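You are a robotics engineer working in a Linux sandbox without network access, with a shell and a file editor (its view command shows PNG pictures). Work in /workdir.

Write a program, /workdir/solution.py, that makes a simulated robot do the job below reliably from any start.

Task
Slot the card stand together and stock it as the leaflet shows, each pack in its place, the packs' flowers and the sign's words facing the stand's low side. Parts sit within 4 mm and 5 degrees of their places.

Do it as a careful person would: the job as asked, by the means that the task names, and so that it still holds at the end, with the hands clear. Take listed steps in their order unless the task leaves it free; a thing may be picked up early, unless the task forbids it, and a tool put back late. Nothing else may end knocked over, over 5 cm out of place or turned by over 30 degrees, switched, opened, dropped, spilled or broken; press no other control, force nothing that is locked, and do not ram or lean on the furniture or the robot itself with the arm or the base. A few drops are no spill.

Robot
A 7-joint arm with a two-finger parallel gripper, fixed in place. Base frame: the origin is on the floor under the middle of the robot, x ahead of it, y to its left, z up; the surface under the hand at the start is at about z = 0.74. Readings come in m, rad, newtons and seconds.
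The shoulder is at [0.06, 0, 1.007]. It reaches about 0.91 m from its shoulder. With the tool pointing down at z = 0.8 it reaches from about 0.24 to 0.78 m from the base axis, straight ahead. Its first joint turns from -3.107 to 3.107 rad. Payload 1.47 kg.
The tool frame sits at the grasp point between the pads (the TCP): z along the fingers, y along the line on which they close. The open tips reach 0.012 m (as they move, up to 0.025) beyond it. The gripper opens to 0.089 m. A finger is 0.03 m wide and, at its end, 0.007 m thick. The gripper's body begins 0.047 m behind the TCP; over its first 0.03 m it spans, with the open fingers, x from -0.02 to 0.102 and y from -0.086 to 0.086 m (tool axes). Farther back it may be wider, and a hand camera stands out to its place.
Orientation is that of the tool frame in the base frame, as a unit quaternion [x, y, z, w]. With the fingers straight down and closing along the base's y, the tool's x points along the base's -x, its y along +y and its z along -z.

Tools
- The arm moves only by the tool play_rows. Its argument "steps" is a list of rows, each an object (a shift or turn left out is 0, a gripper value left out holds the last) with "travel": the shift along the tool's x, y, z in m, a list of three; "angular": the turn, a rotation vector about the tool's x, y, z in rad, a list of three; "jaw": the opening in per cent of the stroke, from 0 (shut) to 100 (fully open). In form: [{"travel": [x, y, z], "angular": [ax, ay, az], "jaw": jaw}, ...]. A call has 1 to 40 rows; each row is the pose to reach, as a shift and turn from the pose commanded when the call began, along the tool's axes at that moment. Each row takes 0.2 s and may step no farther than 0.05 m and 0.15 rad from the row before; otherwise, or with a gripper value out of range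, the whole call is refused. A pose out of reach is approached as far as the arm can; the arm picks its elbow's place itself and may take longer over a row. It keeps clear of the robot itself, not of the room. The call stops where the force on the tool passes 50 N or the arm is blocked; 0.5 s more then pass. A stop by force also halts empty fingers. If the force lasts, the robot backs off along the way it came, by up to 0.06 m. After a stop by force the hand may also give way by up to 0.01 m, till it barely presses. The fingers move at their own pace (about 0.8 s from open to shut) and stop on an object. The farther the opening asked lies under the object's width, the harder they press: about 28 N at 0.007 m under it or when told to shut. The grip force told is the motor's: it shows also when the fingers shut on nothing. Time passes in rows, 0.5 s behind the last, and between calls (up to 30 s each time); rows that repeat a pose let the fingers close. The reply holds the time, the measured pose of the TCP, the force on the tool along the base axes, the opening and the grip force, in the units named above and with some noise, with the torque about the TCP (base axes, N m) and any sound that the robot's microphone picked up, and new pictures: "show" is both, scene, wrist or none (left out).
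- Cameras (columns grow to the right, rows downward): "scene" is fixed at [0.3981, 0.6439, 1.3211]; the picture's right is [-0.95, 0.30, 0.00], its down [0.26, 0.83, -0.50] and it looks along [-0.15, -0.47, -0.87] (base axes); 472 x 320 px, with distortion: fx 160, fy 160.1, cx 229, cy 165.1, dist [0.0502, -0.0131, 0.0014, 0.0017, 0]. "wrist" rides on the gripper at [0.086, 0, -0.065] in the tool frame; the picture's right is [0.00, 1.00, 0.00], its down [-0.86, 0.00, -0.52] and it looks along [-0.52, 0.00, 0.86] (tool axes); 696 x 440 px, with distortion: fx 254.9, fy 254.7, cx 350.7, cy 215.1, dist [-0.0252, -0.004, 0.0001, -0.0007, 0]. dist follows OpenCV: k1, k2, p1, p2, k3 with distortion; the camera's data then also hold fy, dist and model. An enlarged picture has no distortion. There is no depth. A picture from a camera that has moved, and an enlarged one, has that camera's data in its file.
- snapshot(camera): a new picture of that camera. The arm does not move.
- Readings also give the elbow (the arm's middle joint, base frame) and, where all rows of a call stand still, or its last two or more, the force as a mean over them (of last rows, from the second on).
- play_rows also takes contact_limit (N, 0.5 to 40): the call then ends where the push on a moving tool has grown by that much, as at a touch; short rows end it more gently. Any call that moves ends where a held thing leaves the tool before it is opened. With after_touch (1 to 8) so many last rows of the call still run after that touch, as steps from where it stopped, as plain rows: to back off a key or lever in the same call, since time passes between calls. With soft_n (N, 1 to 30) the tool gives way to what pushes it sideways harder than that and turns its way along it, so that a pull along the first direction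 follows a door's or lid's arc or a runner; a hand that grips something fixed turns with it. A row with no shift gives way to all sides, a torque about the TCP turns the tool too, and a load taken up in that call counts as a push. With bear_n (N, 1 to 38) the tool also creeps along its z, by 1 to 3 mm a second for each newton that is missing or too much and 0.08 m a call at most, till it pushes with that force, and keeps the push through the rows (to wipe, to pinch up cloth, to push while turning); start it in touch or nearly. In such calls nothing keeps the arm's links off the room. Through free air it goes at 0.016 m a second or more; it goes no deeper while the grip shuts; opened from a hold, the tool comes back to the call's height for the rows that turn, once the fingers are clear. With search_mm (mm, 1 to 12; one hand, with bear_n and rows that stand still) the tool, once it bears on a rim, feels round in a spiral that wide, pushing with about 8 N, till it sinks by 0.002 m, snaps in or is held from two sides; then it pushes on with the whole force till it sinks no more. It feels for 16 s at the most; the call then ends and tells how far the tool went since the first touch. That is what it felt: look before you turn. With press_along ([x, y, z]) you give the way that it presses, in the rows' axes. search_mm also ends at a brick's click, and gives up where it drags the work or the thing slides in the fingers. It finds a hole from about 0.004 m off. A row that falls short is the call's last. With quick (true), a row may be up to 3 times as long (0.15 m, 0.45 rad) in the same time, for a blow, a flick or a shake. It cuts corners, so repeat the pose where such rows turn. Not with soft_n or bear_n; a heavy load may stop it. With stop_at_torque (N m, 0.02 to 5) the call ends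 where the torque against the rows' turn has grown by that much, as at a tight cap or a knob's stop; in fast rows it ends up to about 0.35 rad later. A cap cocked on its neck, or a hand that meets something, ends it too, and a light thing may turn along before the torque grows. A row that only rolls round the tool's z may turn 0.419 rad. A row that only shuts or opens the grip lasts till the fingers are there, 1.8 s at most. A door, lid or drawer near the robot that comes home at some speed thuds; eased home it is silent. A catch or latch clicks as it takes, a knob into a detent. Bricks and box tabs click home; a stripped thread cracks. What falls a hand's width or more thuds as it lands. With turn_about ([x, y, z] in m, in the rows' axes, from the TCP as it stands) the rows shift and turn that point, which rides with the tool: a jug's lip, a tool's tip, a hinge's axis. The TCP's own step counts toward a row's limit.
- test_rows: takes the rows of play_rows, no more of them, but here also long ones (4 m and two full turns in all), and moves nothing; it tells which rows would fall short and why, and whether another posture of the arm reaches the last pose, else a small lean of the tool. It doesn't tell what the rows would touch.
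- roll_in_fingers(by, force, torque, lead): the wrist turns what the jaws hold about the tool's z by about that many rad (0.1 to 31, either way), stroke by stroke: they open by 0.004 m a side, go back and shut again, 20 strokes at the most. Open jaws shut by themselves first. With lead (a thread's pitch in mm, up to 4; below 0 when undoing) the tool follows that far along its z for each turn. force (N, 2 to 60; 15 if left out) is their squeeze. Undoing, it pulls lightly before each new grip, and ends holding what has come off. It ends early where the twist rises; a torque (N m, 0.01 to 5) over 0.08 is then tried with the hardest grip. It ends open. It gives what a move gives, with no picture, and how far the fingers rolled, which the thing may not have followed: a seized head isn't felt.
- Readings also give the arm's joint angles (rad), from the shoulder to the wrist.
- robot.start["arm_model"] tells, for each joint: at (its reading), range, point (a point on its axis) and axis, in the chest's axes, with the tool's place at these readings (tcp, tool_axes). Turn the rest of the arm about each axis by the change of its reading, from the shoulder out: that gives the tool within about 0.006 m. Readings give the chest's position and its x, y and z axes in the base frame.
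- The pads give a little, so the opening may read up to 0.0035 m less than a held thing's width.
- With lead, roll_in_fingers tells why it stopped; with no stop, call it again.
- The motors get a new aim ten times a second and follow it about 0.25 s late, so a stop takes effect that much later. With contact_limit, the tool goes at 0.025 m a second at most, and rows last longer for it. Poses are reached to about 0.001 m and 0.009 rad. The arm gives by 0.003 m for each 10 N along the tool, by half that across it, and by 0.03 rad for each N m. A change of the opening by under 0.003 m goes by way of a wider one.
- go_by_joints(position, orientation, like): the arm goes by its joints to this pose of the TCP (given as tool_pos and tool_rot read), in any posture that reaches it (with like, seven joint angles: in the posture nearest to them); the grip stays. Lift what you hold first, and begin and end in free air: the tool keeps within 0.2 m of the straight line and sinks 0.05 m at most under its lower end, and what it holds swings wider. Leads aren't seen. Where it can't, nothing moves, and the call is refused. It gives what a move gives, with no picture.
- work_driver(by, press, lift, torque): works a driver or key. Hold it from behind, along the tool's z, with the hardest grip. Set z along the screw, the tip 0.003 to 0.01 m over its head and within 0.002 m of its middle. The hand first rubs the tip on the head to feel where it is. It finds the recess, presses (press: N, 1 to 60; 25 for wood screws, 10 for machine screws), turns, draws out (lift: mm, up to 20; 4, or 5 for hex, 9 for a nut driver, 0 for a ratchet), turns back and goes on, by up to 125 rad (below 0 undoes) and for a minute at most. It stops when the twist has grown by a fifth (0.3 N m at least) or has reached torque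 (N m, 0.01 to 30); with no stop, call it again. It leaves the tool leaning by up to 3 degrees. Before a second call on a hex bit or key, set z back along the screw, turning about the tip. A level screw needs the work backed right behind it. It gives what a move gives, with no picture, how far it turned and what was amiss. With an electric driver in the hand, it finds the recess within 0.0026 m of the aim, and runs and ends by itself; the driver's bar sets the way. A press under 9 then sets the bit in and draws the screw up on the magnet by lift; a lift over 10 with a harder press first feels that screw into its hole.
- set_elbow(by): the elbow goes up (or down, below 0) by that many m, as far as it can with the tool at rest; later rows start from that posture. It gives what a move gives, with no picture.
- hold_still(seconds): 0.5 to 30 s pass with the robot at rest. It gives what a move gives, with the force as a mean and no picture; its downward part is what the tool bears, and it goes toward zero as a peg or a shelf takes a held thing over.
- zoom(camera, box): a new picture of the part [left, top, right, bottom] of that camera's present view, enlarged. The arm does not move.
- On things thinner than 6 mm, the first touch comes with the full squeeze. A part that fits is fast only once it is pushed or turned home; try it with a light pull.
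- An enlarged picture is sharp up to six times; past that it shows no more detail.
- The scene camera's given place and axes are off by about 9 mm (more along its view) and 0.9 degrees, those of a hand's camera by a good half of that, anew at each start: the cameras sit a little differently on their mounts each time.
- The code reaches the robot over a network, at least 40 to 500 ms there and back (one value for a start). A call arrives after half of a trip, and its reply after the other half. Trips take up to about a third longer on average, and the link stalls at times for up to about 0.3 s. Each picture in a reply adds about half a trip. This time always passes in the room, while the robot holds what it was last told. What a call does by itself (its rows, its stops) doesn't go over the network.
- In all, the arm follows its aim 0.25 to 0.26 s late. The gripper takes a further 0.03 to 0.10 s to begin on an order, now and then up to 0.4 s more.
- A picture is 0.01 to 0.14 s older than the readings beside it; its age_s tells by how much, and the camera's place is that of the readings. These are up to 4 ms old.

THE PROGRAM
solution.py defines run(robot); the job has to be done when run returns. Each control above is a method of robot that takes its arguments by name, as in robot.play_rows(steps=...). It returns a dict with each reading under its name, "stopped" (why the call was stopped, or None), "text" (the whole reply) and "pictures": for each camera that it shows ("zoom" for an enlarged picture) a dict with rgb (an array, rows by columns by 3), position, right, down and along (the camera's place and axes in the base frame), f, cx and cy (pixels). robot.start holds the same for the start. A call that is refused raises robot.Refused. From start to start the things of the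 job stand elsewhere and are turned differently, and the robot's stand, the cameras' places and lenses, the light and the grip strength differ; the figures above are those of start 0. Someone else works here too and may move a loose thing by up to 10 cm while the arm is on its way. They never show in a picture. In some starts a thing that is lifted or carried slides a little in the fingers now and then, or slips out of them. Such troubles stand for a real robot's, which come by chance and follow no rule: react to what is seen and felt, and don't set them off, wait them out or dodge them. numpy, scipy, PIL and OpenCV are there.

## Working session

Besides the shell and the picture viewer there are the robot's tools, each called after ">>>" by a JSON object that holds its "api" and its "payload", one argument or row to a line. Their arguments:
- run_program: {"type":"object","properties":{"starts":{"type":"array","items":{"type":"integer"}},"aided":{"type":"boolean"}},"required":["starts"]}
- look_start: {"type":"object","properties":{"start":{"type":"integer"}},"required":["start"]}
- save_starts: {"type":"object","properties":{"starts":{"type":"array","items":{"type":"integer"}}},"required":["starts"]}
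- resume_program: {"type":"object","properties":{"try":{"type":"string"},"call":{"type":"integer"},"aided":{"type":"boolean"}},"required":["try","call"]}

Start 0 reads:
clock: 0.0
tool_pos: [0.3705, 0.1268, 1.0858]
tool_rot: [0.0, 1.0, 0.0, 0.0]
force: [0.3, -0.1, 0.6]
wrist_torque: [-0.01, 0.0, 0.02]
finger_gap: 0.0889
grip_force: 0.1
joint angles: [1.225, -0.621, -0.592, 2.142, -0.332, 1.538, -2.405]
elbow: [0.0433, -0.1361, 1.2741]
chest position: [-0.0001, -0.0, 1.007]
chest axes: [[1.0, 0.0, 0.0], [0.0, 1.0, 0.0], [0.0, 0.0, 1.0]]
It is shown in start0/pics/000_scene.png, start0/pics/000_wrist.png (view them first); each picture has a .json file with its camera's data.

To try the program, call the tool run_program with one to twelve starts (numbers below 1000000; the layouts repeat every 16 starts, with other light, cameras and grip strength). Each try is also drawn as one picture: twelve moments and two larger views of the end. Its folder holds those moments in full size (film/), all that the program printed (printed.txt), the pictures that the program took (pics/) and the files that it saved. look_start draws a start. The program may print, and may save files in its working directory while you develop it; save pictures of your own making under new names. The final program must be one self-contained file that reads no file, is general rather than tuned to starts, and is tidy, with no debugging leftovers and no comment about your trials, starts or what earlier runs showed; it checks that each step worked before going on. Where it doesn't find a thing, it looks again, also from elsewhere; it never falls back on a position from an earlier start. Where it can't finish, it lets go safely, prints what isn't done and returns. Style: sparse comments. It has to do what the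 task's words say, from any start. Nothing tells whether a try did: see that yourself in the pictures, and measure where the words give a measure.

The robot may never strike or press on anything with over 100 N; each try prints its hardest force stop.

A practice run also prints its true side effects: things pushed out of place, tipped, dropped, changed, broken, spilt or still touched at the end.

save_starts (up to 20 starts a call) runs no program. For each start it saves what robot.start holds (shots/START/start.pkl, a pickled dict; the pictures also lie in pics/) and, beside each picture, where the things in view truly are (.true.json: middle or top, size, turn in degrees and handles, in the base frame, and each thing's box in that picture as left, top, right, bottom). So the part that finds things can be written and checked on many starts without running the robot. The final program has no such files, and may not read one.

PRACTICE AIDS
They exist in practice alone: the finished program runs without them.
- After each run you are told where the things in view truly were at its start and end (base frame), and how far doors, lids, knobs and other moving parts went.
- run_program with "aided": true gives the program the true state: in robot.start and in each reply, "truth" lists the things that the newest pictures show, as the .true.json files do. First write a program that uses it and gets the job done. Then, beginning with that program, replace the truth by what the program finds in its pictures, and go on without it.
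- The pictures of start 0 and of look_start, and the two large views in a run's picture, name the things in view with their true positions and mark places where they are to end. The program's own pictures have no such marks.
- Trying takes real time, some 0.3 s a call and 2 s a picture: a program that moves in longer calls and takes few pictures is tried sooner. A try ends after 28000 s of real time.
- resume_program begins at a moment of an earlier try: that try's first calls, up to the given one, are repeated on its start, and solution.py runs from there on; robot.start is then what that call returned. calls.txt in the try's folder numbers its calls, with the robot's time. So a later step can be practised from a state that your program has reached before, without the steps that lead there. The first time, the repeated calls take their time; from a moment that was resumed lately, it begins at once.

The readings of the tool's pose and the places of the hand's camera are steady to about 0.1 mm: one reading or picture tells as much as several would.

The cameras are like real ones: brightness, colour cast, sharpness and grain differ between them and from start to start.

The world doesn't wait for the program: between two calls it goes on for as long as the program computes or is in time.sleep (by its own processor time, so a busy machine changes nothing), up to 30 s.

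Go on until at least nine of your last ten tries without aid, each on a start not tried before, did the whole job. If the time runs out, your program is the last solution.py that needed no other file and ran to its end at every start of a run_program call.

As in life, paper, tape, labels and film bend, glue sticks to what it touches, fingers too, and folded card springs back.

```bash
cd /workdir; ls -laR . | head -50; cat start0/pics/*.json; nproc; free -g
```

```text
.:
total 16
drwxr-xr-x  4 agent agent 4096 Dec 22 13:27 .
drwxr-xr-x 22 root  root  4096 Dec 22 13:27 ..
drwxr-xr-x  2 agent agent 4096 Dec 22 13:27 pics
drwxr-xr-x  3 agent agent 4096 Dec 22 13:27 start0

./pics:
total 8
drwxr-xr-x 2 agent agent 4096 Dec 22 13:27 .
drwxr-xr-x 4 agent agent 4096 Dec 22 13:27 ..

./start0:
total 12
drwxr-xr-x 3 agent agent 4096 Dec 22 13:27 .
drwxr-xr-x 4 agent agent 4096 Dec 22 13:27 ..
drwxr-xr-x 2 agent agent 4096 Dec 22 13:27 pics

./start0/pics:
total 724
drwxr-xr-x 2 agent agent   4096 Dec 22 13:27 .
drwxr-xr-x 3 agent agent   4096 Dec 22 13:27 ..
-rw-r--r-- 1 agent agent    274 Jan  1  1970 000_scene.json
-rw-r--r-- 1 agent agent 255042 Jan  1  1970 000_scene.png
-rw-r--r-- 1 agent agent    272 Jan  1  1970 000_wrist.json
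-rw-r--r-- 1 agent agent 465402 Jan  1  1970 000_wrist.png
{"position": [0.3981, 0.6439, 1.3211], "right": [-0.953, 0.3031, 0.0], "down": [0.2632, 0.8275, -0.496], "along": [-0.1504, -0.4727, -0.8683], "f": 160.0, "cx": 229.0, "cy": 165.1, "fy": 160.1, "dist": [0.0502, -0.0131, 0.0014, 0.0017, 0], "model": "radial", "age_s": 0.046}{"position": [0.2833, 0.1261, 1.151], "right": [-0.0, 1.0, -0.0004], "down": [0.8567, 0.0003, 0.5158], "along": [0.5158, -0.0004, -0.8567], "f": 254.9, "cx": 350.7, "cy": 215.1, "fy": 254.7, "dist": [-0.0252, -0.004, 0.0001, -0.0007, 0], "model": "radial", "age_s": 0.041}2
               total        used        free      shared  buff/cache   available
Mem:               3           0           3           0           0           3
Swap:              0           0           0
```

View /workdir/start0/pics/000_scene.png

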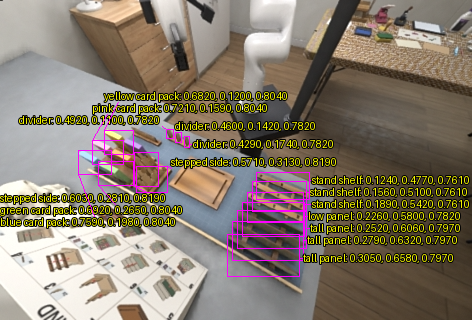

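View /workdir/start0/pics/000_wrist.png

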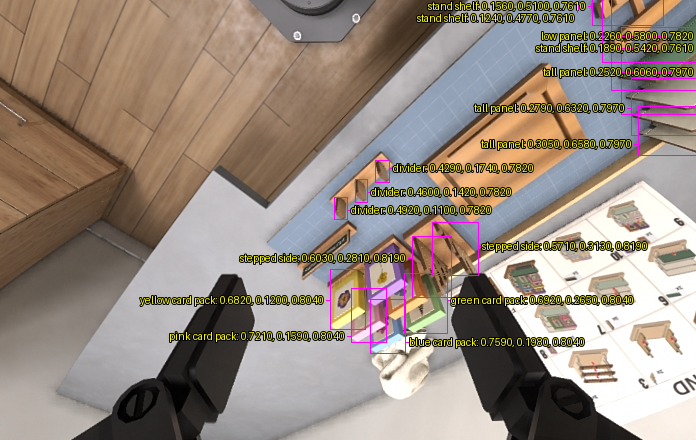

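>>> {"api": "save_starts", "payload": {
  "starts": [0,1,2,3,4,5,6,7,8,9,10,11,12,13,14,15]
}}

```text
shots/0: start.pkl, pics/000_scene.true.json, pics/000_wrist.true.json
shots/1: start.pkl, pics/000_scene.true.json, pics/000_wrist.true.json
shots/2: start.pkl, pics/000_scene.true.json, pics/000_wrist.true.json
shots/3: start.pkl, pics/000_scene.true.json, pics/000_wrist.true.json
shots/4: start.pkl, pics/000_scene.true.json, pics/000_wrist.true.json
shots/5: start.pkl, pics/000_scene.true.json, pics/000_wrist.true.json
shots/6: start.pkl, pics/000_scene.true.json, pics/000_wrist.true.json
shots/7: start.pkl, pics/000_scene.true.json, pics/000_wrist.true.json
shots/8: start.pkl, pics/000_scene.true.json, pics/000_wrist.true.json
shots/9: start.pkl, pics/000_scene.true.json, pics/000_wrist.true.json
shots/10: start.pkl, pics/000_scene.true.json, pics/000_wrist.true.json
shots/11: start.pkl, pics/000_scene.true.json, pics/000_wrist.true.json
shots/12: start.pkl, pics/000_scene.true.json, pics/000_wrist.true.json
shots/13: start.pkl, pics/000_scene.true.json, pics/000_wrist.true.json
shots/14: start.pkl, pics/000_scene.true.json, pics/000_wrist.true.json
shots/15: start.pkl, pics/000_scene.true.json, pics/000_wrist.true.json
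```

>>> {"api": "look_start", "payload": {
  "start": 1
}}

```text
clock: 0.0
tool_pos: [0.4535, 0.0927, 1.0903]
tool_rot: [0.001, 1.0, 0.0, 0.0]
force: [-0.6, -0.3, -0.6]
wrist_torque: [0.01, 0.04, 0.0]
finger_gap: 0.0887
grip_force: 0.1
joint angles: [1.616, -0.63, -0.998, 1.916, -0.518, 1.597, -2.438]
elbow: [0.1105, -0.1465, 1.2644]
chest position: [-0.0, 0.0001, 1.007]
chest axes: [[1.0, 0.0, 0.0], [0.0, 1.0, 0.0], [0.0, 0.0, 1.0]]
pictures: runs/002_start1/pics/000_scene.png, runs/002_start1/pics/000_wrist.png
```

```bash
cd /workdir; ls -R shots/0; cat shots/0/pics/000_scene.true.json; echo; cat shots/0/pics/000_wrist.true.json; python3 -c "
import pickle
d=pickle.load(open('shots/0/start.pkl','rb'))
for k,v in d.items():
    if k!='pictures': print(k, v)
for k,v in d['pictures'].items():
    print(k,{a:(b if a!='rgb' else b.shape) for a,b in v.items()})
"; python3 -V; pip list 2>/dev/null
```

```text
shots/0:
pics
start.pkl

shots/0/pics:
000_scene.json
000_scene.png
000_scene.true.json
000_wrist.json
000_wrist.png
000_wrist.true.json
{"time_s": 0.0, "things": [{"name": "stepped side", "centre": [0.571, 0.313, 0.819], "size": [0.104, 0.006, 0.135], "yaw": 45.0, "tilt": 0, "foot_top_z": [0.752, 0.887], "box": [136, 166, 167, 192]}, {"name": "stepped side", "centre": [0.603, 0.281, 0.819], "size": [0.104, 0.006, 0.135], "yaw": -135.0, "tilt": 0, "foot_top_z": [0.752, 0.887], "box": [134, 152, 158, 186]}, {"name": "low panel", "centre": [0.226, 0.58, 0.782], "size": [0.2, 0.004, 0.061], "yaw": -45.0, "tilt": 0, "foot_top_z": [0.752, 0.813], "box": [242, 202, 304, 236]}, {"name": "tall panel", "centre": [0.252, 0.606, 0.797], "size": [0.2, 0.004, 0.091], "yaw": -45.0, "tilt": 0, "foot_top_z": [0.752, 0.843], "box": [237, 210, 306, 248]}, {"name": "tall panel", "centre":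 [0.279, 0.632, 0.797], "size": [0.2, 0.004, 0.091], "yaw": -45.0, "tilt": 0, "foot_top_z": [0.752, 0.843], "box": [232, 221, 303, 260]}, {"name": "tall panel", "centre": [0.305, 0.658, 0.797], "size": [0.2, 0.004, 0.091], "yaw": -45.0, "tilt": 0, "foot_top_z": [0.752, 0.843], "box": [227, 234, 299, 276]}, {"name": "stand shelf", "centre": [0.189, 0.542, 0.761], "size": [0.196, 0.021, 0.009], "yaw": -44.0, "tilt": 0, "foot_top_z": [0.757, 0.766], "box": [247, 192, 303, 222]}, {"name": "divider", "centre": [0.429, 0.174, 0.782], "size": [0.019, 0.006, 0.058], "yaw": 45.0, "tilt": 0, "foot_top_z": [0.753, 0.811], "box": [184, 136, 189, 147]}, {"name": "stand shelf", "centre": [0.156, 0.51, 0.761], "size": [0.196, 0.021, 0.009], "yaw": -47.0, "tilt": 0, "foot_top_z": [0.757, 0.766], "box": [252, 181, 306, 211]}, {"name": "divider", "centre": [0.46, 0.142, 0.782], "size": [0.019, 0.006, 0.058], "yaw": 45.0, "tilt": 0, "foot_top_z": [0.753, 0.811], "box": [175, 132, 181, 142]}, {"name": "stand shelf", "centre": [0.124, 0.477, 0.761], "size": [0.196, 0.021, 0.009], "yaw": -44.0, "tilt": 0, "foot_top_z": [0.757, 0.766], "box": [256, 172, 309, 199]}, {"name": "divider", "centre": [0.492, 0.11, 0.782], "size": [0.019, 0.006, 0.058], "yaw": 45.0, "tilt": 0, "foot_top_z": [0.753, 0.811], "box": [166, 129, 173, 138]}, {"name": "pink card pack", "centre": [0.721, 0.159, 0.804], "size": [0.074, 0.018, 0.105], "yaw": -45.0, "tilt": 0, "foot_top_z": [0.752, 0.857], "box": [92, 140, 123, 164]}, {"name": "green card pack", "centre": [0.692, 0.265, 0.804], "size": [0.074, 0.018, 0.105], "yaw": -45.0, "tilt": 0, "foot_top_z": [0.752, 0.857], "box": [98, 161, 133, 185]}, {"name": "yellow card pack", "centre": [0.682, 0.12, 0.804], "size": [0.074, 0.018, 0.105], "yaw": -45.0, "tilt": 0, "foot_top_z":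 [0.752, 0.857], "box": [104, 130, 133, 154]}, {"name": "blue card pack", "centre": [0.759, 0.198, 0.804], "size": [0.074, 0.018, 0.105], "yaw": -45.0, "tilt": 0, "foot_top_z": [0.752, 0.857], "box": [78, 150, 111, 174]}]}
{"time_s": 0.0, "things": [{"name": "stepped side", "centre": [0.571, 0.313, 0.819], "size": [0.104, 0.006, 0.135], "yaw": 45.0, "tilt": 0, "foot_top_z": [0.752, 0.887], "box": [432, 222, 478, 275]}, {"name": "stepped side", "centre": [0.603, 0.281, 0.819], "size": [0.104, 0.006, 0.135], "yaw": -135.0, "tilt": 0, "foot_top_z": [0.752, 0.887], "box": [412, 236, 451, 297]}, {"name": "low panel", "centre": [0.226, 0.58, 0.782], "size": [0.2, 0.004, 0.061], "yaw": -45.0, "tilt": 0, "foot_top_z": [0.752, 0.813], "box": [611, -14, 722, 90]}, {"name": "tall panel", "centre": [0.252, 0.606, 0.797], "size": [0.2, 0.004, 0.091], "yaw": -45.0, "tilt": 0, "foot_top_z": [0.752, 0.843], "box": [621, 27, 725, 114]}, {"name": "tall panel", "centre": [0.279, 0.632, 0.797], "size": [0.2, 0.004, 0.091], "yaw": -45.0, "tilt": 0, "foot_top_z": [0.752, 0.843], "box": [631, 78, 726, 135]}, {"name": "tall panel", "centre": [0.305, 0.658, 0.797], "size": [0.2, 0.004, 0.091], "yaw": -45.0, "tilt": 0, "foot_top_z": [0.752, 0.843], "box": [638, 106, 727, 155]}, {"name": "stand shelf", "centre": [0.189, 0.542, 0.761], "size": [0.196, 0.021, 0.009], "yaw": -44.0, "tilt": 0, "foot_top_z": [0.757, 0.766], "box": [602, -30, 709, 62]}, {"name": "divider", "centre": [0.429, 0.174, 0.782], "size": [0.019, 0.006, 0.058], "yaw": 45.0, "tilt": 0, "foot_top_z": [0.753, 0.811], "box": [375, 160, 389, 182]}, {"name": "stand shelf", "centre": [0.156, 0.51, 0.761], "size": [0.196, 0.021, 0.009], "yaw": -47.0, "tilt": 0, "foot_top_z": [0.757, 0.766], "box": [592, -32, 663, 25]}, {"name": "divider",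 "centre": [0.46, 0.142, 0.782], "size": [0.019, 0.006, 0.058], "yaw": 45.0, "tilt": 0, "foot_top_z": [0.753, 0.811], "box": [355, 179, 367, 202]}, {"name": "stand shelf", "centre": [0.124, 0.477, 0.761], "size": [0.196, 0.021, 0.009], "yaw": -44.0, "tilt": 0, "foot_top_z": [0.757, 0.766], "box": [581, -33, 615, -8]}, {"name": "divider", "centre": [0.492, 0.11, 0.782], "size": [0.019, 0.006, 0.058], "yaw": 45.0, "tilt": 0, "foot_top_z": [0.753, 0.811], "box": [334, 197, 347, 219]}, {"name": "pink card pack", "centre": [0.721, 0.159, 0.804], "size": [0.074, 0.018, 0.105], "yaw": -45.0, "tilt": 0, "foot_top_z": [0.752, 0.857], "box": [351, 288, 386, 342]}, {"name": "green card pack", "centre": [0.692, 0.265, 0.804], "size": [0.074, 0.018, 0.105], "yaw": -45.0, "tilt": 0, "foot_top_z": [0.752, 0.857], "box": [404, 273, 447, 333]}, {"name": "yellow card pack", "centre": [0.682, 0.12, 0.804], "size": [0.074, 0.018, 0.105], "yaw": -45.0, "tilt": 0, "foot_top_z": [0.752, 0.857], "box": [330, 269, 365, 329]}, {"name": "blue card pack", "centre": [0.759, 0.198, 0.804], "size": [0.074, 0.018, 0.105], "yaw": -45.0, "tilt": 0, "foot_top_z": [0.752, 0.857], "box": [370, 299, 405, 353]}]}stopped None
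text clock: 0.0
tool_pos: [0.3705, 0.1268, 1.0858]
tool_rot: [0.0, 1.0, 0.0, 0.0]
force: [0.3, -0.1, 0.6]
wrist_torque: [-0.01, 0.0, 0.02]
finger_gap: 0.0889
grip_force: 0.1
joint angles: [1.225, -0.621, -0.592, 2.142, -0.332, 1.538, -2.405]
elbow: [0.0433, -0.1361, 1.2741]
chest position: [-0.0001, -0.0, 1.007]
chest axes: [[1.0, 0.0, 0.0], [0.0, 1.0, 0.0], [0.0, 0.0, 1.0]]
clock 0.0
tool_pos [0.3705, 0.1268, 1.0858]
tool_rot [0.0, 1.0, 0.0, 0.0]
force [0.3, -0.1, 0.6]
wrist_torque [-0.01, 0.0, 0.02]
finger_gap 0.0889
grip_force 0.1
joint angles [1.225, -0.621, -0.592, 2.142, -0.332, 1.538, -2.405]
elbow [0.0433, -0.1361, 1.2741]
chest position [-0.0001, -0.0, 1.007]
chest axes [[1.0, 0.0, 0.0], [0.0, 1.0, 0.0], [0.0, 0.0, 1.0]]
arm_model {'at': [1.2247, -0.62116, -0.59184, 2.14117, -0.33074, 1.53816, -2.40594], 'range': [[-3.05433, 3.05433], [-2.02458, 2.05949], [-3.05433, 3.05433], [-0.05236, 3.15905], [-3.05433, 3.05433], [-1.65806, 3.10669], [-3.05433, 3.05433]], 'point': [[0.06, 0.0, 0.0], [0.06, 0.0, 0.0], [0.0022, -0.1604, 0.2383], [0.0417, -0.137, 0.2636], [0.3142, 0.0756, 0.3257], [0.3142, 0.0756, 0.3257], [0.3706, 0.1266, 0.2287]], 'axis': [[0.0, 0.0, 1.0], [-0.9407, 0.3392, 0.0], [-0.1974, -0.5474, 0.8132], [-0.6268, 0.7083, 0.3247], [0.741, 0.6707, -0.0326], [-0.671, 0.7414, 0.0001], [0.0, 0.0001, -1.0]], 'slides': [False, False, False, False, False, False, False], 'tcp': [0.3706, 0.1267, 0.0789], 'tool_axes': [[-1.0, 0.0001, 0.0], [0.0001, 1.0, 0.0001], [0.0, 0.0001, -1.0]]}
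scene {'position': array([0.3981, 0.6439, 1.3211]), 'right': array([-0.953 ,  0.3031,  0.    ]), 'down': array([ 0.2632,  0.8275, -0.496 ]), 'along': array([-0.1504, -0.4727, -0.8683]), 'f': 160.0, 'cx': 229.0, 'cy': 165.1, 'fy': 160.1, 'dist': array([ 0.0502, -0.0131,  0.0014,  0.0017,  0.    ]), 'model': 'radial', 'age_s': 0.046, 'rgb': (320, 472, 3)}
wrist {'position': array([0.2833, 0.1261, 1.151 ]), 'right': array([-0.e+00,  1.e+00, -4.e-04]), 'down': array([8.567e-01, 3.000e-04, 5.158e-01]), 'along': array([ 5.158e-01, -4.000e-04, -8.567e-01]), 'f': 254.9, 'cx': 350.7, 'cy': 215.1, 'fy': 254.7, 'dist': array([-0.0252, -0.004 ,  0.0001, -0.0007,  0.    ]), 'model': 'radial', 'age_s': 0.041, 'rgb': (440, 696, 3)}
Python 3.13.15
```

View /workdir/runs/002_start1/pics/000_wrist.png

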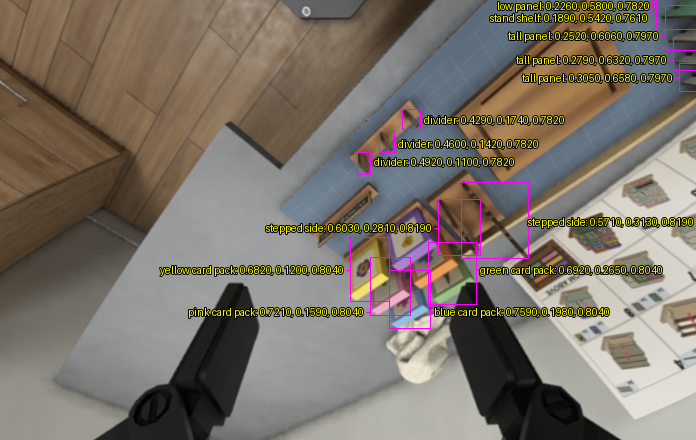

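View /workdir/runs/002_start1/pics/000_scene.png

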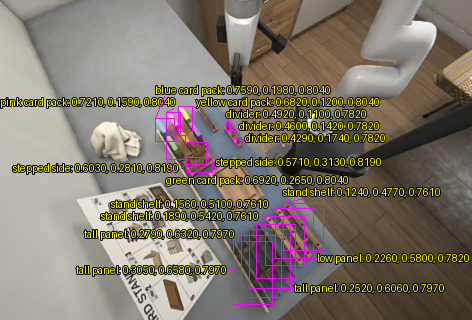

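```bash
cd /workdir; python3 -c "
import json,pickle
import numpy as np
from PIL import Image
for s in range(16):
    th={}
    d=pickle.load(open(f'shots/{s}/start.pkl','rb'))
    print('==',s,d['tool_pos'],d['tool_rot'],d['chest position'],d['pictures']['scene']['position'])
    for c in ['scene','wrist']:
        for t in json.load(open(f'shots/{s}/pics/000_{c}.true.json'))['things']:
            th[(t['name'],tuple(t['centre']))]=t
    for k,t in sorted(th.items()):
        print('  ',t['name'],t['centre'],t['size'],t['yaw'],{a:b for a,b in t.items() if a not in('name','centre','size','yaw','box','tilt','foot_top_z')})
for c,(w,h) in [('wrist',(696,440)),('scene',(472,320))]:
  for half in range(2):
    im=Image.new('RGB',(w*3,h*3))
    for i in range(8):
        d=pickle.load(open(f'shots/{half*8+i}/start.pkl','rb'))
        im.paste(Image.fromarray(d['pictures'][c]['rgb']),((i%3)*w,(i//3)*h))
    im.save(f'pics/all_{c}{half}.png')
" | head -120; python3 -c "
import cv2,scipy,numpy,PIL;print(cv2.__version__,scipy.__version__,numpy.__version__,PIL.__version__)"; python3 -c "import matplotlib"; which gcc
```

```text
== 0 [0.3705, 0.1268, 1.0858] [0.0, 1.0, 0.0, 0.0] [-0.0001, -0.0, 1.007] [0.3981 0.6439 1.3211]
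   blue card pack [0.759, 0.198, 0.804] [0.074, 0.018, 0.105] -45.0 {}
   divider [0.429, 0.174, 0.782] [0.019, 0.006, 0.058] 45.0 {}
   divider [0.46, 0.142, 0.782] [0.019, 0.006, 0.058] 45.0 {}
   divider [0.492, 0.11, 0.782] [0.019, 0.006, 0.058] 45.0 {}
   green card pack [0.692, 0.265, 0.804] [0.074, 0.018, 0.105] -45.0 {}
   low panel [0.226, 0.58, 0.782] [0.2, 0.004, 0.061] -45.0 {}
   pink card pack [0.721, 0.159, 0.804] [0.074, 0.018, 0.105] -45.0 {}
   stand shelf [0.124, 0.477, 0.761] [0.196, 0.021, 0.009] -44.0 {}
   stand shelf [0.156, 0.51, 0.761] [0.196, 0.021, 0.009] -47.0 {}
   stand shelf [0.189, 0.542, 0.761] [0.196, 0.021, 0.009] -44.0 {}
   stepped side [0.571, 0.313, 0.819] [0.104, 0.006, 0.135] 45.0 {}
   stepped side [0.603, 0.281, 0.819] [0.104, 0.006, 0.135] -135.0 {}
   tall panel [0.252, 0.606, 0.797] [0.2, 0.004, 0.091] -45.0 {}
   tall panel [0.279, 0.632, 0.797] [0.2, 0.004, 0.091] -45.0 {}
   tall panel [0.305, 0.658, 0.797] [0.2, 0.004, 0.091] -45.0 {}
   yellow card pack [0.682, 0.12, 0.804] [0.074, 0.018, 0.105] -45.0 {}
== 1 [0.4535, 0.0927, 1.0903] [0.001, 1.0, 0.0, 0.0] [-0.0, 0.0001, 1.007] [0.4007 0.4964 1.4799]
   blue card pack [0.759, 0.198, 0.804] [0.074, 0.018, 0.105] -45.0 {}
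   divider [0.429, 0.174, 0.782] [0.019, 0.006, 0.058] 45.0 {}
   divider [0.46, 0.142, 0.782] [0.019, 0.006, 0.058] 45.0 {}
   divider [0.492, 0.11, 0.782] [0.019, 0.006, 0.058] 45.0 {}
   green card pack [0.692, 0.265, 0.804] [0.074, 0.018, 0.105] -45.0 {}
   low panel [0.226, 0.58, 0.782] [0.2, 0.004, 0.061] -45.0 {}
   pink card pack [0.721, 0.159, 0.804] [0.074, 0.018, 0.105] -45.0 {}
   stand shelf [0.124, 0.477, 0.761] [0.196, 0.021, 0.009] -44.0 {}
   stand shelf [0.156, 0.51, 0.761] [0.196, 0.021, 0.009] -47.0 {}
   stand shelf [0.189, 0.542, 0.761] [0.196, 0.021, 0.009] -44.0 {}
   stepped side [0.571, 0.313, 0.819] [0.104, 0.006, 0.135] 45.0 {}
   stepped side [0.603, 0.281, 0.819] [0.104, 0.006, 0.135] -135.0 {}
   tall panel [0.252, 0.606, 0.797] [0.2, 0.004, 0.091] -45.0 {}
   tall panel [0.279, 0.632, 0.797] [0.2, 0.004, 0.091] -45.0 {}
   tall panel [0.305, 0.658, 0.797] [0.2, 0.004, 0.091] -45.0 {}
   yellow card pack [0.682, 0.12, 0.804] [0.074, 0.018, 0.105] -45.0 {}
== 2 [0.0437, 0.4154, 1.0324] [0.0, 1.0, 0.0, 0.0] [0.0001, -0.0, 1.007] [0.3991 0.6469 1.4797]
   blue card pack [0.759, 0.198, 0.804] [0.074, 0.018, 0.105] -45.0 {}
   divider [0.429, 0.174, 0.782] [0.019, 0.006, 0.058] 45.0 {}
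   divider [0.46, 0.142, 0.782] [0.019, 0.006, 0.058] 45.0 {}
   divider [0.492, 0.11, 0.782] [0.019, 0.006, 0.058] 45.0 {}
   green card pack [0.692, 0.265, 0.804] [0.074, 0.018, 0.105] -45.0 {}
   low panel [0.226, 0.58, 0.782] [0.2, 0.004, 0.061] -45.0 {}
   pink card pack [0.721, 0.159, 0.804] [0.074, 0.018, 0.105] -45.0 {}
   stand shelf [0.124, 0.477, 0.761] [0.196, 0.021, 0.009] -44.0 {}
   stand shelf [0.156, 0.51, 0.761] [0.196, 0.021, 0.009] -47.0 {}
   stand shelf [0.189, 0.542, 0.761] [0.196, 0.021, 0.009] -44.0 {}
   stepped side [0.571, 0.313, 0.819] [0.104, 0.006, 0.135] 45.0 {}
   stepped side [0.603, 0.281, 0.819] [0.104, 0.006, 0.135] -135.0 {}
   tall panel [0.252, 0.606, 0.797] [0.2, 0.004, 0.091] -45.0 {}
   tall panel [0.279, 0.632, 0.797] [0.2, 0.004, 0.091] -45.0 {}
   tall panel [0.305, 0.658, 0.797] [0.2, 0.004, 0.091] -45.0 {}
   yellow card pack [0.682, 0.12, 0.804] [0.074, 0.018, 0.105] -45.0 {}
== 3 [0.1999, 0.462, 1.0082] [0.0, 1.0, 0.0, 0.0] [-0.0001, -0.0, 1.0069] [0.3988 0.6465 1.3199]
   blue card pack [0.724, 0.233, 0.804] [0.074, 0.018, 0.105] -45.0 {}
   divider [0.393, 0.209, 0.782] [0.019, 0.006, 0.058] 45.0 {}
   divider [0.425, 0.177, 0.782] [0.019, 0.006, 0.058] 45.0 {}
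   divider [0.457, 0.146, 0.782] [0.019, 0.006, 0.058] 45.0 {}
   green card pack [0.657, 0.301, 0.804] [0.074, 0.018, 0.105] -45.0 {}
   low panel [0.191, 0.615, 0.782] [0.2, 0.004, 0.061] -45.0 {}
   pink card pack [0.685, 0.194, 0.804] [0.074, 0.018, 0.105] -45.0 {}
   stand shelf [0.088, 0.513, 0.761] [0.196, 0.021, 0.009] -44.0 {}
   stand shelf [0.121, 0.545, 0.761] [0.196, 0.021, 0.009] -47.0 {}
   stand shelf [0.153, 0.578, 0.761] [0.196, 0.021, 0.009] -44.0 {}
   stepped side [0.535, 0.349, 0.819] [0.104, 0.006, 0.135] 45.0 {}
   stepped side [0.568, 0.316, 0.819] [0.104, 0.006, 0.135] -135.0 {}
   tall panel [0.217, 0.641, 0.797] [0.2, 0.004, 0.091] -45.0 {}
   tall panel [0.243, 0.668, 0.797] [0.2, 0.004, 0.091] -45.0 {}
   tall panel [0.269, 0.694, 0.797] [0.2, 0.004, 0.091] -45.0 {}
   yellow card pack [0.646, 0.156, 0.804] [0.074, 0.018, 0.105] -45.0 {}
== 4 [0.1584, 0.4076, 1.0953] [0.0, 1.0, 0.0, 0.0] [0.0, 0.0002, 1.0069] [0.3972 0.6461 1.4803]
   blue card pack [0.795, 0.092, 0.804] [0.074, 0.018, 0.105] -45.0 {}
   divider [0.464, 0.068, 0.782] [0.019, 0.006, 0.058] 45.0 {}
   divider [0.496, 0.036, 0.782] [0.019, 0.006, 0.058] 45.0 {}
   divider [0.528, 0.004, 0.782] [0.019, 0.006, 0.058] 45.0 {}
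   green card pack [0.728, 0.159, 0.804] [0.074, 0.018, 0.105] -45.0 {}
   low panel [0.262, 0.474, 0.782] [0.2, 0.004, 0.061] -45.0 {}
   pink card pack [0.756, 0.053, 0.804] [0.074, 0.018, 0.105] -45.0 {}
   stand shelf [0.159, 0.371, 0.761] [0.196, 0.021, 0.009] -44.0 {}
   stand shelf [0.192, 0.404, 0.761] [0.196, 0.021, 0.009] -47.0 {}
   stand shelf [0.224, 0.436, 0.761] [0.196, 0.021, 0.009] -44.0 {}
   stepped side [0.606, 0.207, 0.819] [0.104, 0.006, 0.135] 45.0 {}
   stepped side [0.639, 0.175, 0.819] [0.104, 0.006, 0.135] -135.0 {}
   tall panel [0.288, 0.5, 0.797] [0.2, 0.004, 0.091] -45.0 {}
   tall panel [0.314, 0.526, 0.797] [0.2, 0.004, 0.091] -45.0 {}
   tall panel [0.34, 0.552, 0.797] [0.2, 0.004, 0.091] -45.0 {}
   yellow card pack [0.717, 0.014, 0.804] [0.074, 0.018, 0.105] -45.0 {}
== 5 [0.4094, 0.2157, 1.0609] [0.0, 1.0, 0.0, 0.0] [0.0001, 0.0, 1.007] [0.4004 0.4965 1.3198]
   blue card pack [0.759, 0.127, 0.804] [0.074, 0.018, 0.105] -45.0 {}
   divider [0.429, 0.103, 0.782] [0.019, 0.006, 0.058] 45.0 {}
   divider [0.46, 0.071, 0.782] [0.019, 0.006, 0.058] 45.0 {}
   divider [0.492, 0.04, 0.782] [0.019, 0.006, 0.058] 45.0 {}
   green card pack [0.692, 0.194, 0.804] [0.074, 0.018, 0.105] -45.0 {}
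   low panel [0.226, 0.509, 0.782] [0.2, 0.004, 0.061] -45.0 {}
   pink card pack [0.721, 0.088, 0.804] [0.074, 0.018, 0.105] -45.0 {}
   stand shelf [0.124, 0.407, 0.761] [0.196, 0.021, 0.009] -44.0 {}
   stand shelf [0.156, 0.439, 0.761] [0.196, 0.021, 0.009] -47.0 {}
   stand shelf [0.189, 0.472, 0.761] [0.196, 0.021, 0.009] -44.0 {}
   stepped side [0.571, 0.243, 0.819] [0.104, 0.006, 0.135] 45.0 {}
   stepped side [0.603, 0.21, 0.819] [0.104, 0.006, 0.135] -135.0 {}
   tall panel [0.252, 0.535, 0.797] [0.2, 0.004, 0.091] -45.0 {}
   tall panel [0.279, 0.561, 0.797] [0.2, 0.004, 0.091] -45.0 {}
   tall panel [0.305, 0.588, 0.797] [0.2, 0.004, 0.091] -45.0 {}
   yellow card pack [0.682, 0.049, 0.804] [0.074, 0.018, 0.105] -45.0 {}
== 6 [0.2801, 0.2522, 1.0215] [0.0, 1.0, 0.0, 0.0] [0.0001, -0.0, 1.007] [0.3971 0.645  1.3208]
   blue card pack [0.759, 0.269, 0.804] [0.074, 0.018, 0.105] -45.0 {}
   divider [0.429, 0.245, 0.782] [0.019, 0.006, 0.058] 45.0 {}
   divider [0.46, 0.213, 0.782] [0.019, 0.006, 0.058] 45.0 {}
   divider [0.492, 0.181, 0.782] [0.019, 0.006, 0.058] 45.0 {}
   green card pack [0.692, 0.336, 0.804] [0.074, 0.018, 0.105] -45.0 {}
   low panel [0.226, 0.651, 0.782] [0.2, 0.004, 0.061] -45.0 {}
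   pink card pack [0.721, 0.23, 0.804] [0.074, 0.018, 0.105] -45.0 {}
   stand shelf [0.124, 0.548, 0.761] [0.196, 0.021, 0.009] -44.0 {}
   stand shelf [0.156, 0.581, 0.761] [0.196, 0.021, 0.009] -47.0 {}
   stand shelf [0.189, 0.613, 0.761] [0.196, 0.021, 0.009] -44.0 {}
   stepped side [0.571, 0.384, 0.819] [0.104, 0.006, 0.135] 45.0 {}
   stepped side [0.603, 0.351, 0.819] [0.104, 0.006, 0.135] -135.0 {}
   tall panel [0.252, 0.677, 0.797] [0.2, 0.004, 0.091] -45.0 {}
   tall panel [0.279, 0.703, 0.797] [0.2, 0.004, 0.091] -45.0 {}
   tall panel [0.305, 0.729, 0.797] [0.2, 0.004, 0.091] -45.0 {}
   yellow card pack [0.682, 0.191, 0.804] [0.074, 0.018, 0.105] -45.0 {}
== 7 [0.3894, -0.0429, 1.0886] [0.0, 1.0, 0.0, 0.0] [-0.0001, 0.0, 1.0071] [0.3981 0.4949 1.4806]
4.12.0 1.16.1 2.3.5 12.3.0Exception ignored on flushing sys.stdout:
BrokenPipeError: [Errno 32] Broken pipe
Traceback (most recent call last):
  File "<string>", line 1, in <module>
    import matplotlib
ModuleNotFoundError: No module named 'matplotlib'
which: no gcc in (/usr/local/sbin:/usr/local/bin:/usr/sbin:/usr/bin:/sbin:/bin)
```

```bash
cd /workdir; python3 -c "
import json,pickle
import numpy as np
from PIL import Image
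for s in range(16):
    th={}
    d=pickle.load(open(f'shots/{s}/start.pkl','rb'))
    for c in ['scene','wrist']:
        for t in json.load(open(f'shots/{s}/pics/000_{c}.true.json'))['things']:
            th[(t['name'],tuple(t['centre']))]=t
    print('==',s,d['tool_pos'],d['chest position'][2],len(th), [ (t['name'][:6],t['centre'],t['yaw']) for k,t in sorted(th.items()) if t['name'] in ('low panel','blue card pack')], sorted(set(k[0][:6] for k in th if 'pack' in k[0] or 'sign' in k[0])))
for c,(w,h) in [('wrist',(696,440)),('scene',(472,320))]:
  for half in range(2):
    im=Image.new('RGB',(w*3,h*3))
    for i in range(8):
        d=pickle.load(open(f'shots/{half*8+i}/start.pkl','rb'))
        im.paste(Image.fromarray(d['pictures'][c]['rgb']),((i%3)*w,(i//3)*h))
    im.save(f'pics/all_{c}{half}.png')
"
```

```text
== 0 [0.3705, 0.1268, 1.0858] 1.007 16 [('blue c', [0.759, 0.198, 0.804], -45.0), ('low pa', [0.226, 0.58, 0.782], -45.0)] ['blue c', 'green ', 'pink c', 'yellow']
== 1 [0.4535, 0.0927, 1.0903] 1.007 16 [('blue c', [0.759, 0.198, 0.804], -45.0), ('low pa', [0.226, 0.58, 0.782], -45.0)] ['blue c', 'green ', 'pink c', 'yellow']
== 2 [0.0437, 0.4154, 1.0324] 1.007 16 [('blue c', [0.759, 0.198, 0.804], -45.0), ('low pa', [0.226, 0.58, 0.782], -45.0)] ['blue c', 'green ', 'pink c', 'yellow']
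== 3 [0.1999, 0.462, 1.0082] 1.0069 16 [('blue c', [0.724, 0.233, 0.804], -45.0), ('low pa', [0.191, 0.615, 0.782], -45.0)] ['blue c', 'green ', 'pink c', 'yellow']
== 4 [0.1584, 0.4076, 1.0953] 1.0069 16 [('blue c', [0.795, 0.092, 0.804], -45.0), ('low pa', [0.262, 0.474, 0.782], -45.0)] ['blue c', 'green ', 'pink c', 'yellow']
== 5 [0.4094, 0.2157, 1.0609] 1.007 16 [('blue c', [0.759, 0.127, 0.804], -45.0), ('low pa', [0.226, 0.509, 0.782], -45.0)] ['blue c', 'green ', 'pink c', 'yellow']
== 6 [0.2801, 0.2522, 1.0215] 1.007 16 [('blue c', [0.759, 0.269, 0.804], -45.0), ('low pa', [0.226, 0.651, 0.782], -45.0)] ['blue c', 'green ', 'pink c', 'yellow']
== 7 [0.3894, -0.0429, 1.0886] 1.0071 16 [('blue c', [0.759, 0.127, 0.804], -45.0), ('low pa', [0.226, 0.509, 0.782], -45.0)] ['blue c', 'green ', 'pink c', 'yellow']
== 8 [0.3925, 0.2509, 1.0647] 1.007 16 [('blue c', [0.759, 0.198, 0.804], -45.0), ('low pa', [0.226, 0.58, 0.782], -45.0)] ['blue c', 'green ', 'pink c', 'yellow']
== 9 [0.2644, 0.4459, 0.9986] 1.0071 16 [('blue c', [0.795, 0.092, 0.804], -45.0), ('low pa', [0.262, 0.474, 0.782], -45.0)] ['blue c', 'green ', 'pink c', 'yellow']
== 10 [0.357, 0.1294, 1.0987] 1.0069 16 [('blue c', [0.577, -0.447, 0.804], -90.0), ('low pa', [0.47, 0.2, 0.782], -90.0)] ['blue c', 'green ', 'pink c', 'yellow']
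== 11 [0.2654, -0.25, 1.0761] 1.0067 16 [('blue c', [0.577, -0.397, 0.804], -90.0), ('low pa', [0.47, 0.25, 0.782], -90.0)] ['blue c', 'green ', 'pink c', 'yellow']
== 12 [0.4755, 0.2222, 1.02] 1.0071 16 [('blue c', [0.83, 0.057, 0.804], -45.0), ('low pa', [0.297, 0.438, 0.782], -45.0)] ['blue c', 'green ', 'pink c', 'yellow']
== 13 [0.4256, 0.0464, 1.0365] 1.007 16 [('blue c', [0.759, 0.198, 0.804], -45.0), ('low pa', [0.226, 0.58, 0.782], -45.0)] ['blue c', 'green ', 'pink c', 'yellow']
== 14 [0.4609, -0.0444, 1.0769] 1.0072 16 [('blue c', [0.795, 0.092, 0.804], -45.0), ('low pa', [0.262, 0.474, 0.782], -45.0)] ['blue c', 'green ', 'pink c', 'yellow']
== 15 [0.1775, 0.3353, 1.0512] 1.0071 16 [('blue c', [0.724, 0.233, 0.804], -45.0), ('low pa', [0.191, 0.615, 0.782], -45.0)] ['blue c', 'green ', 'pink c', 'yellow']
```

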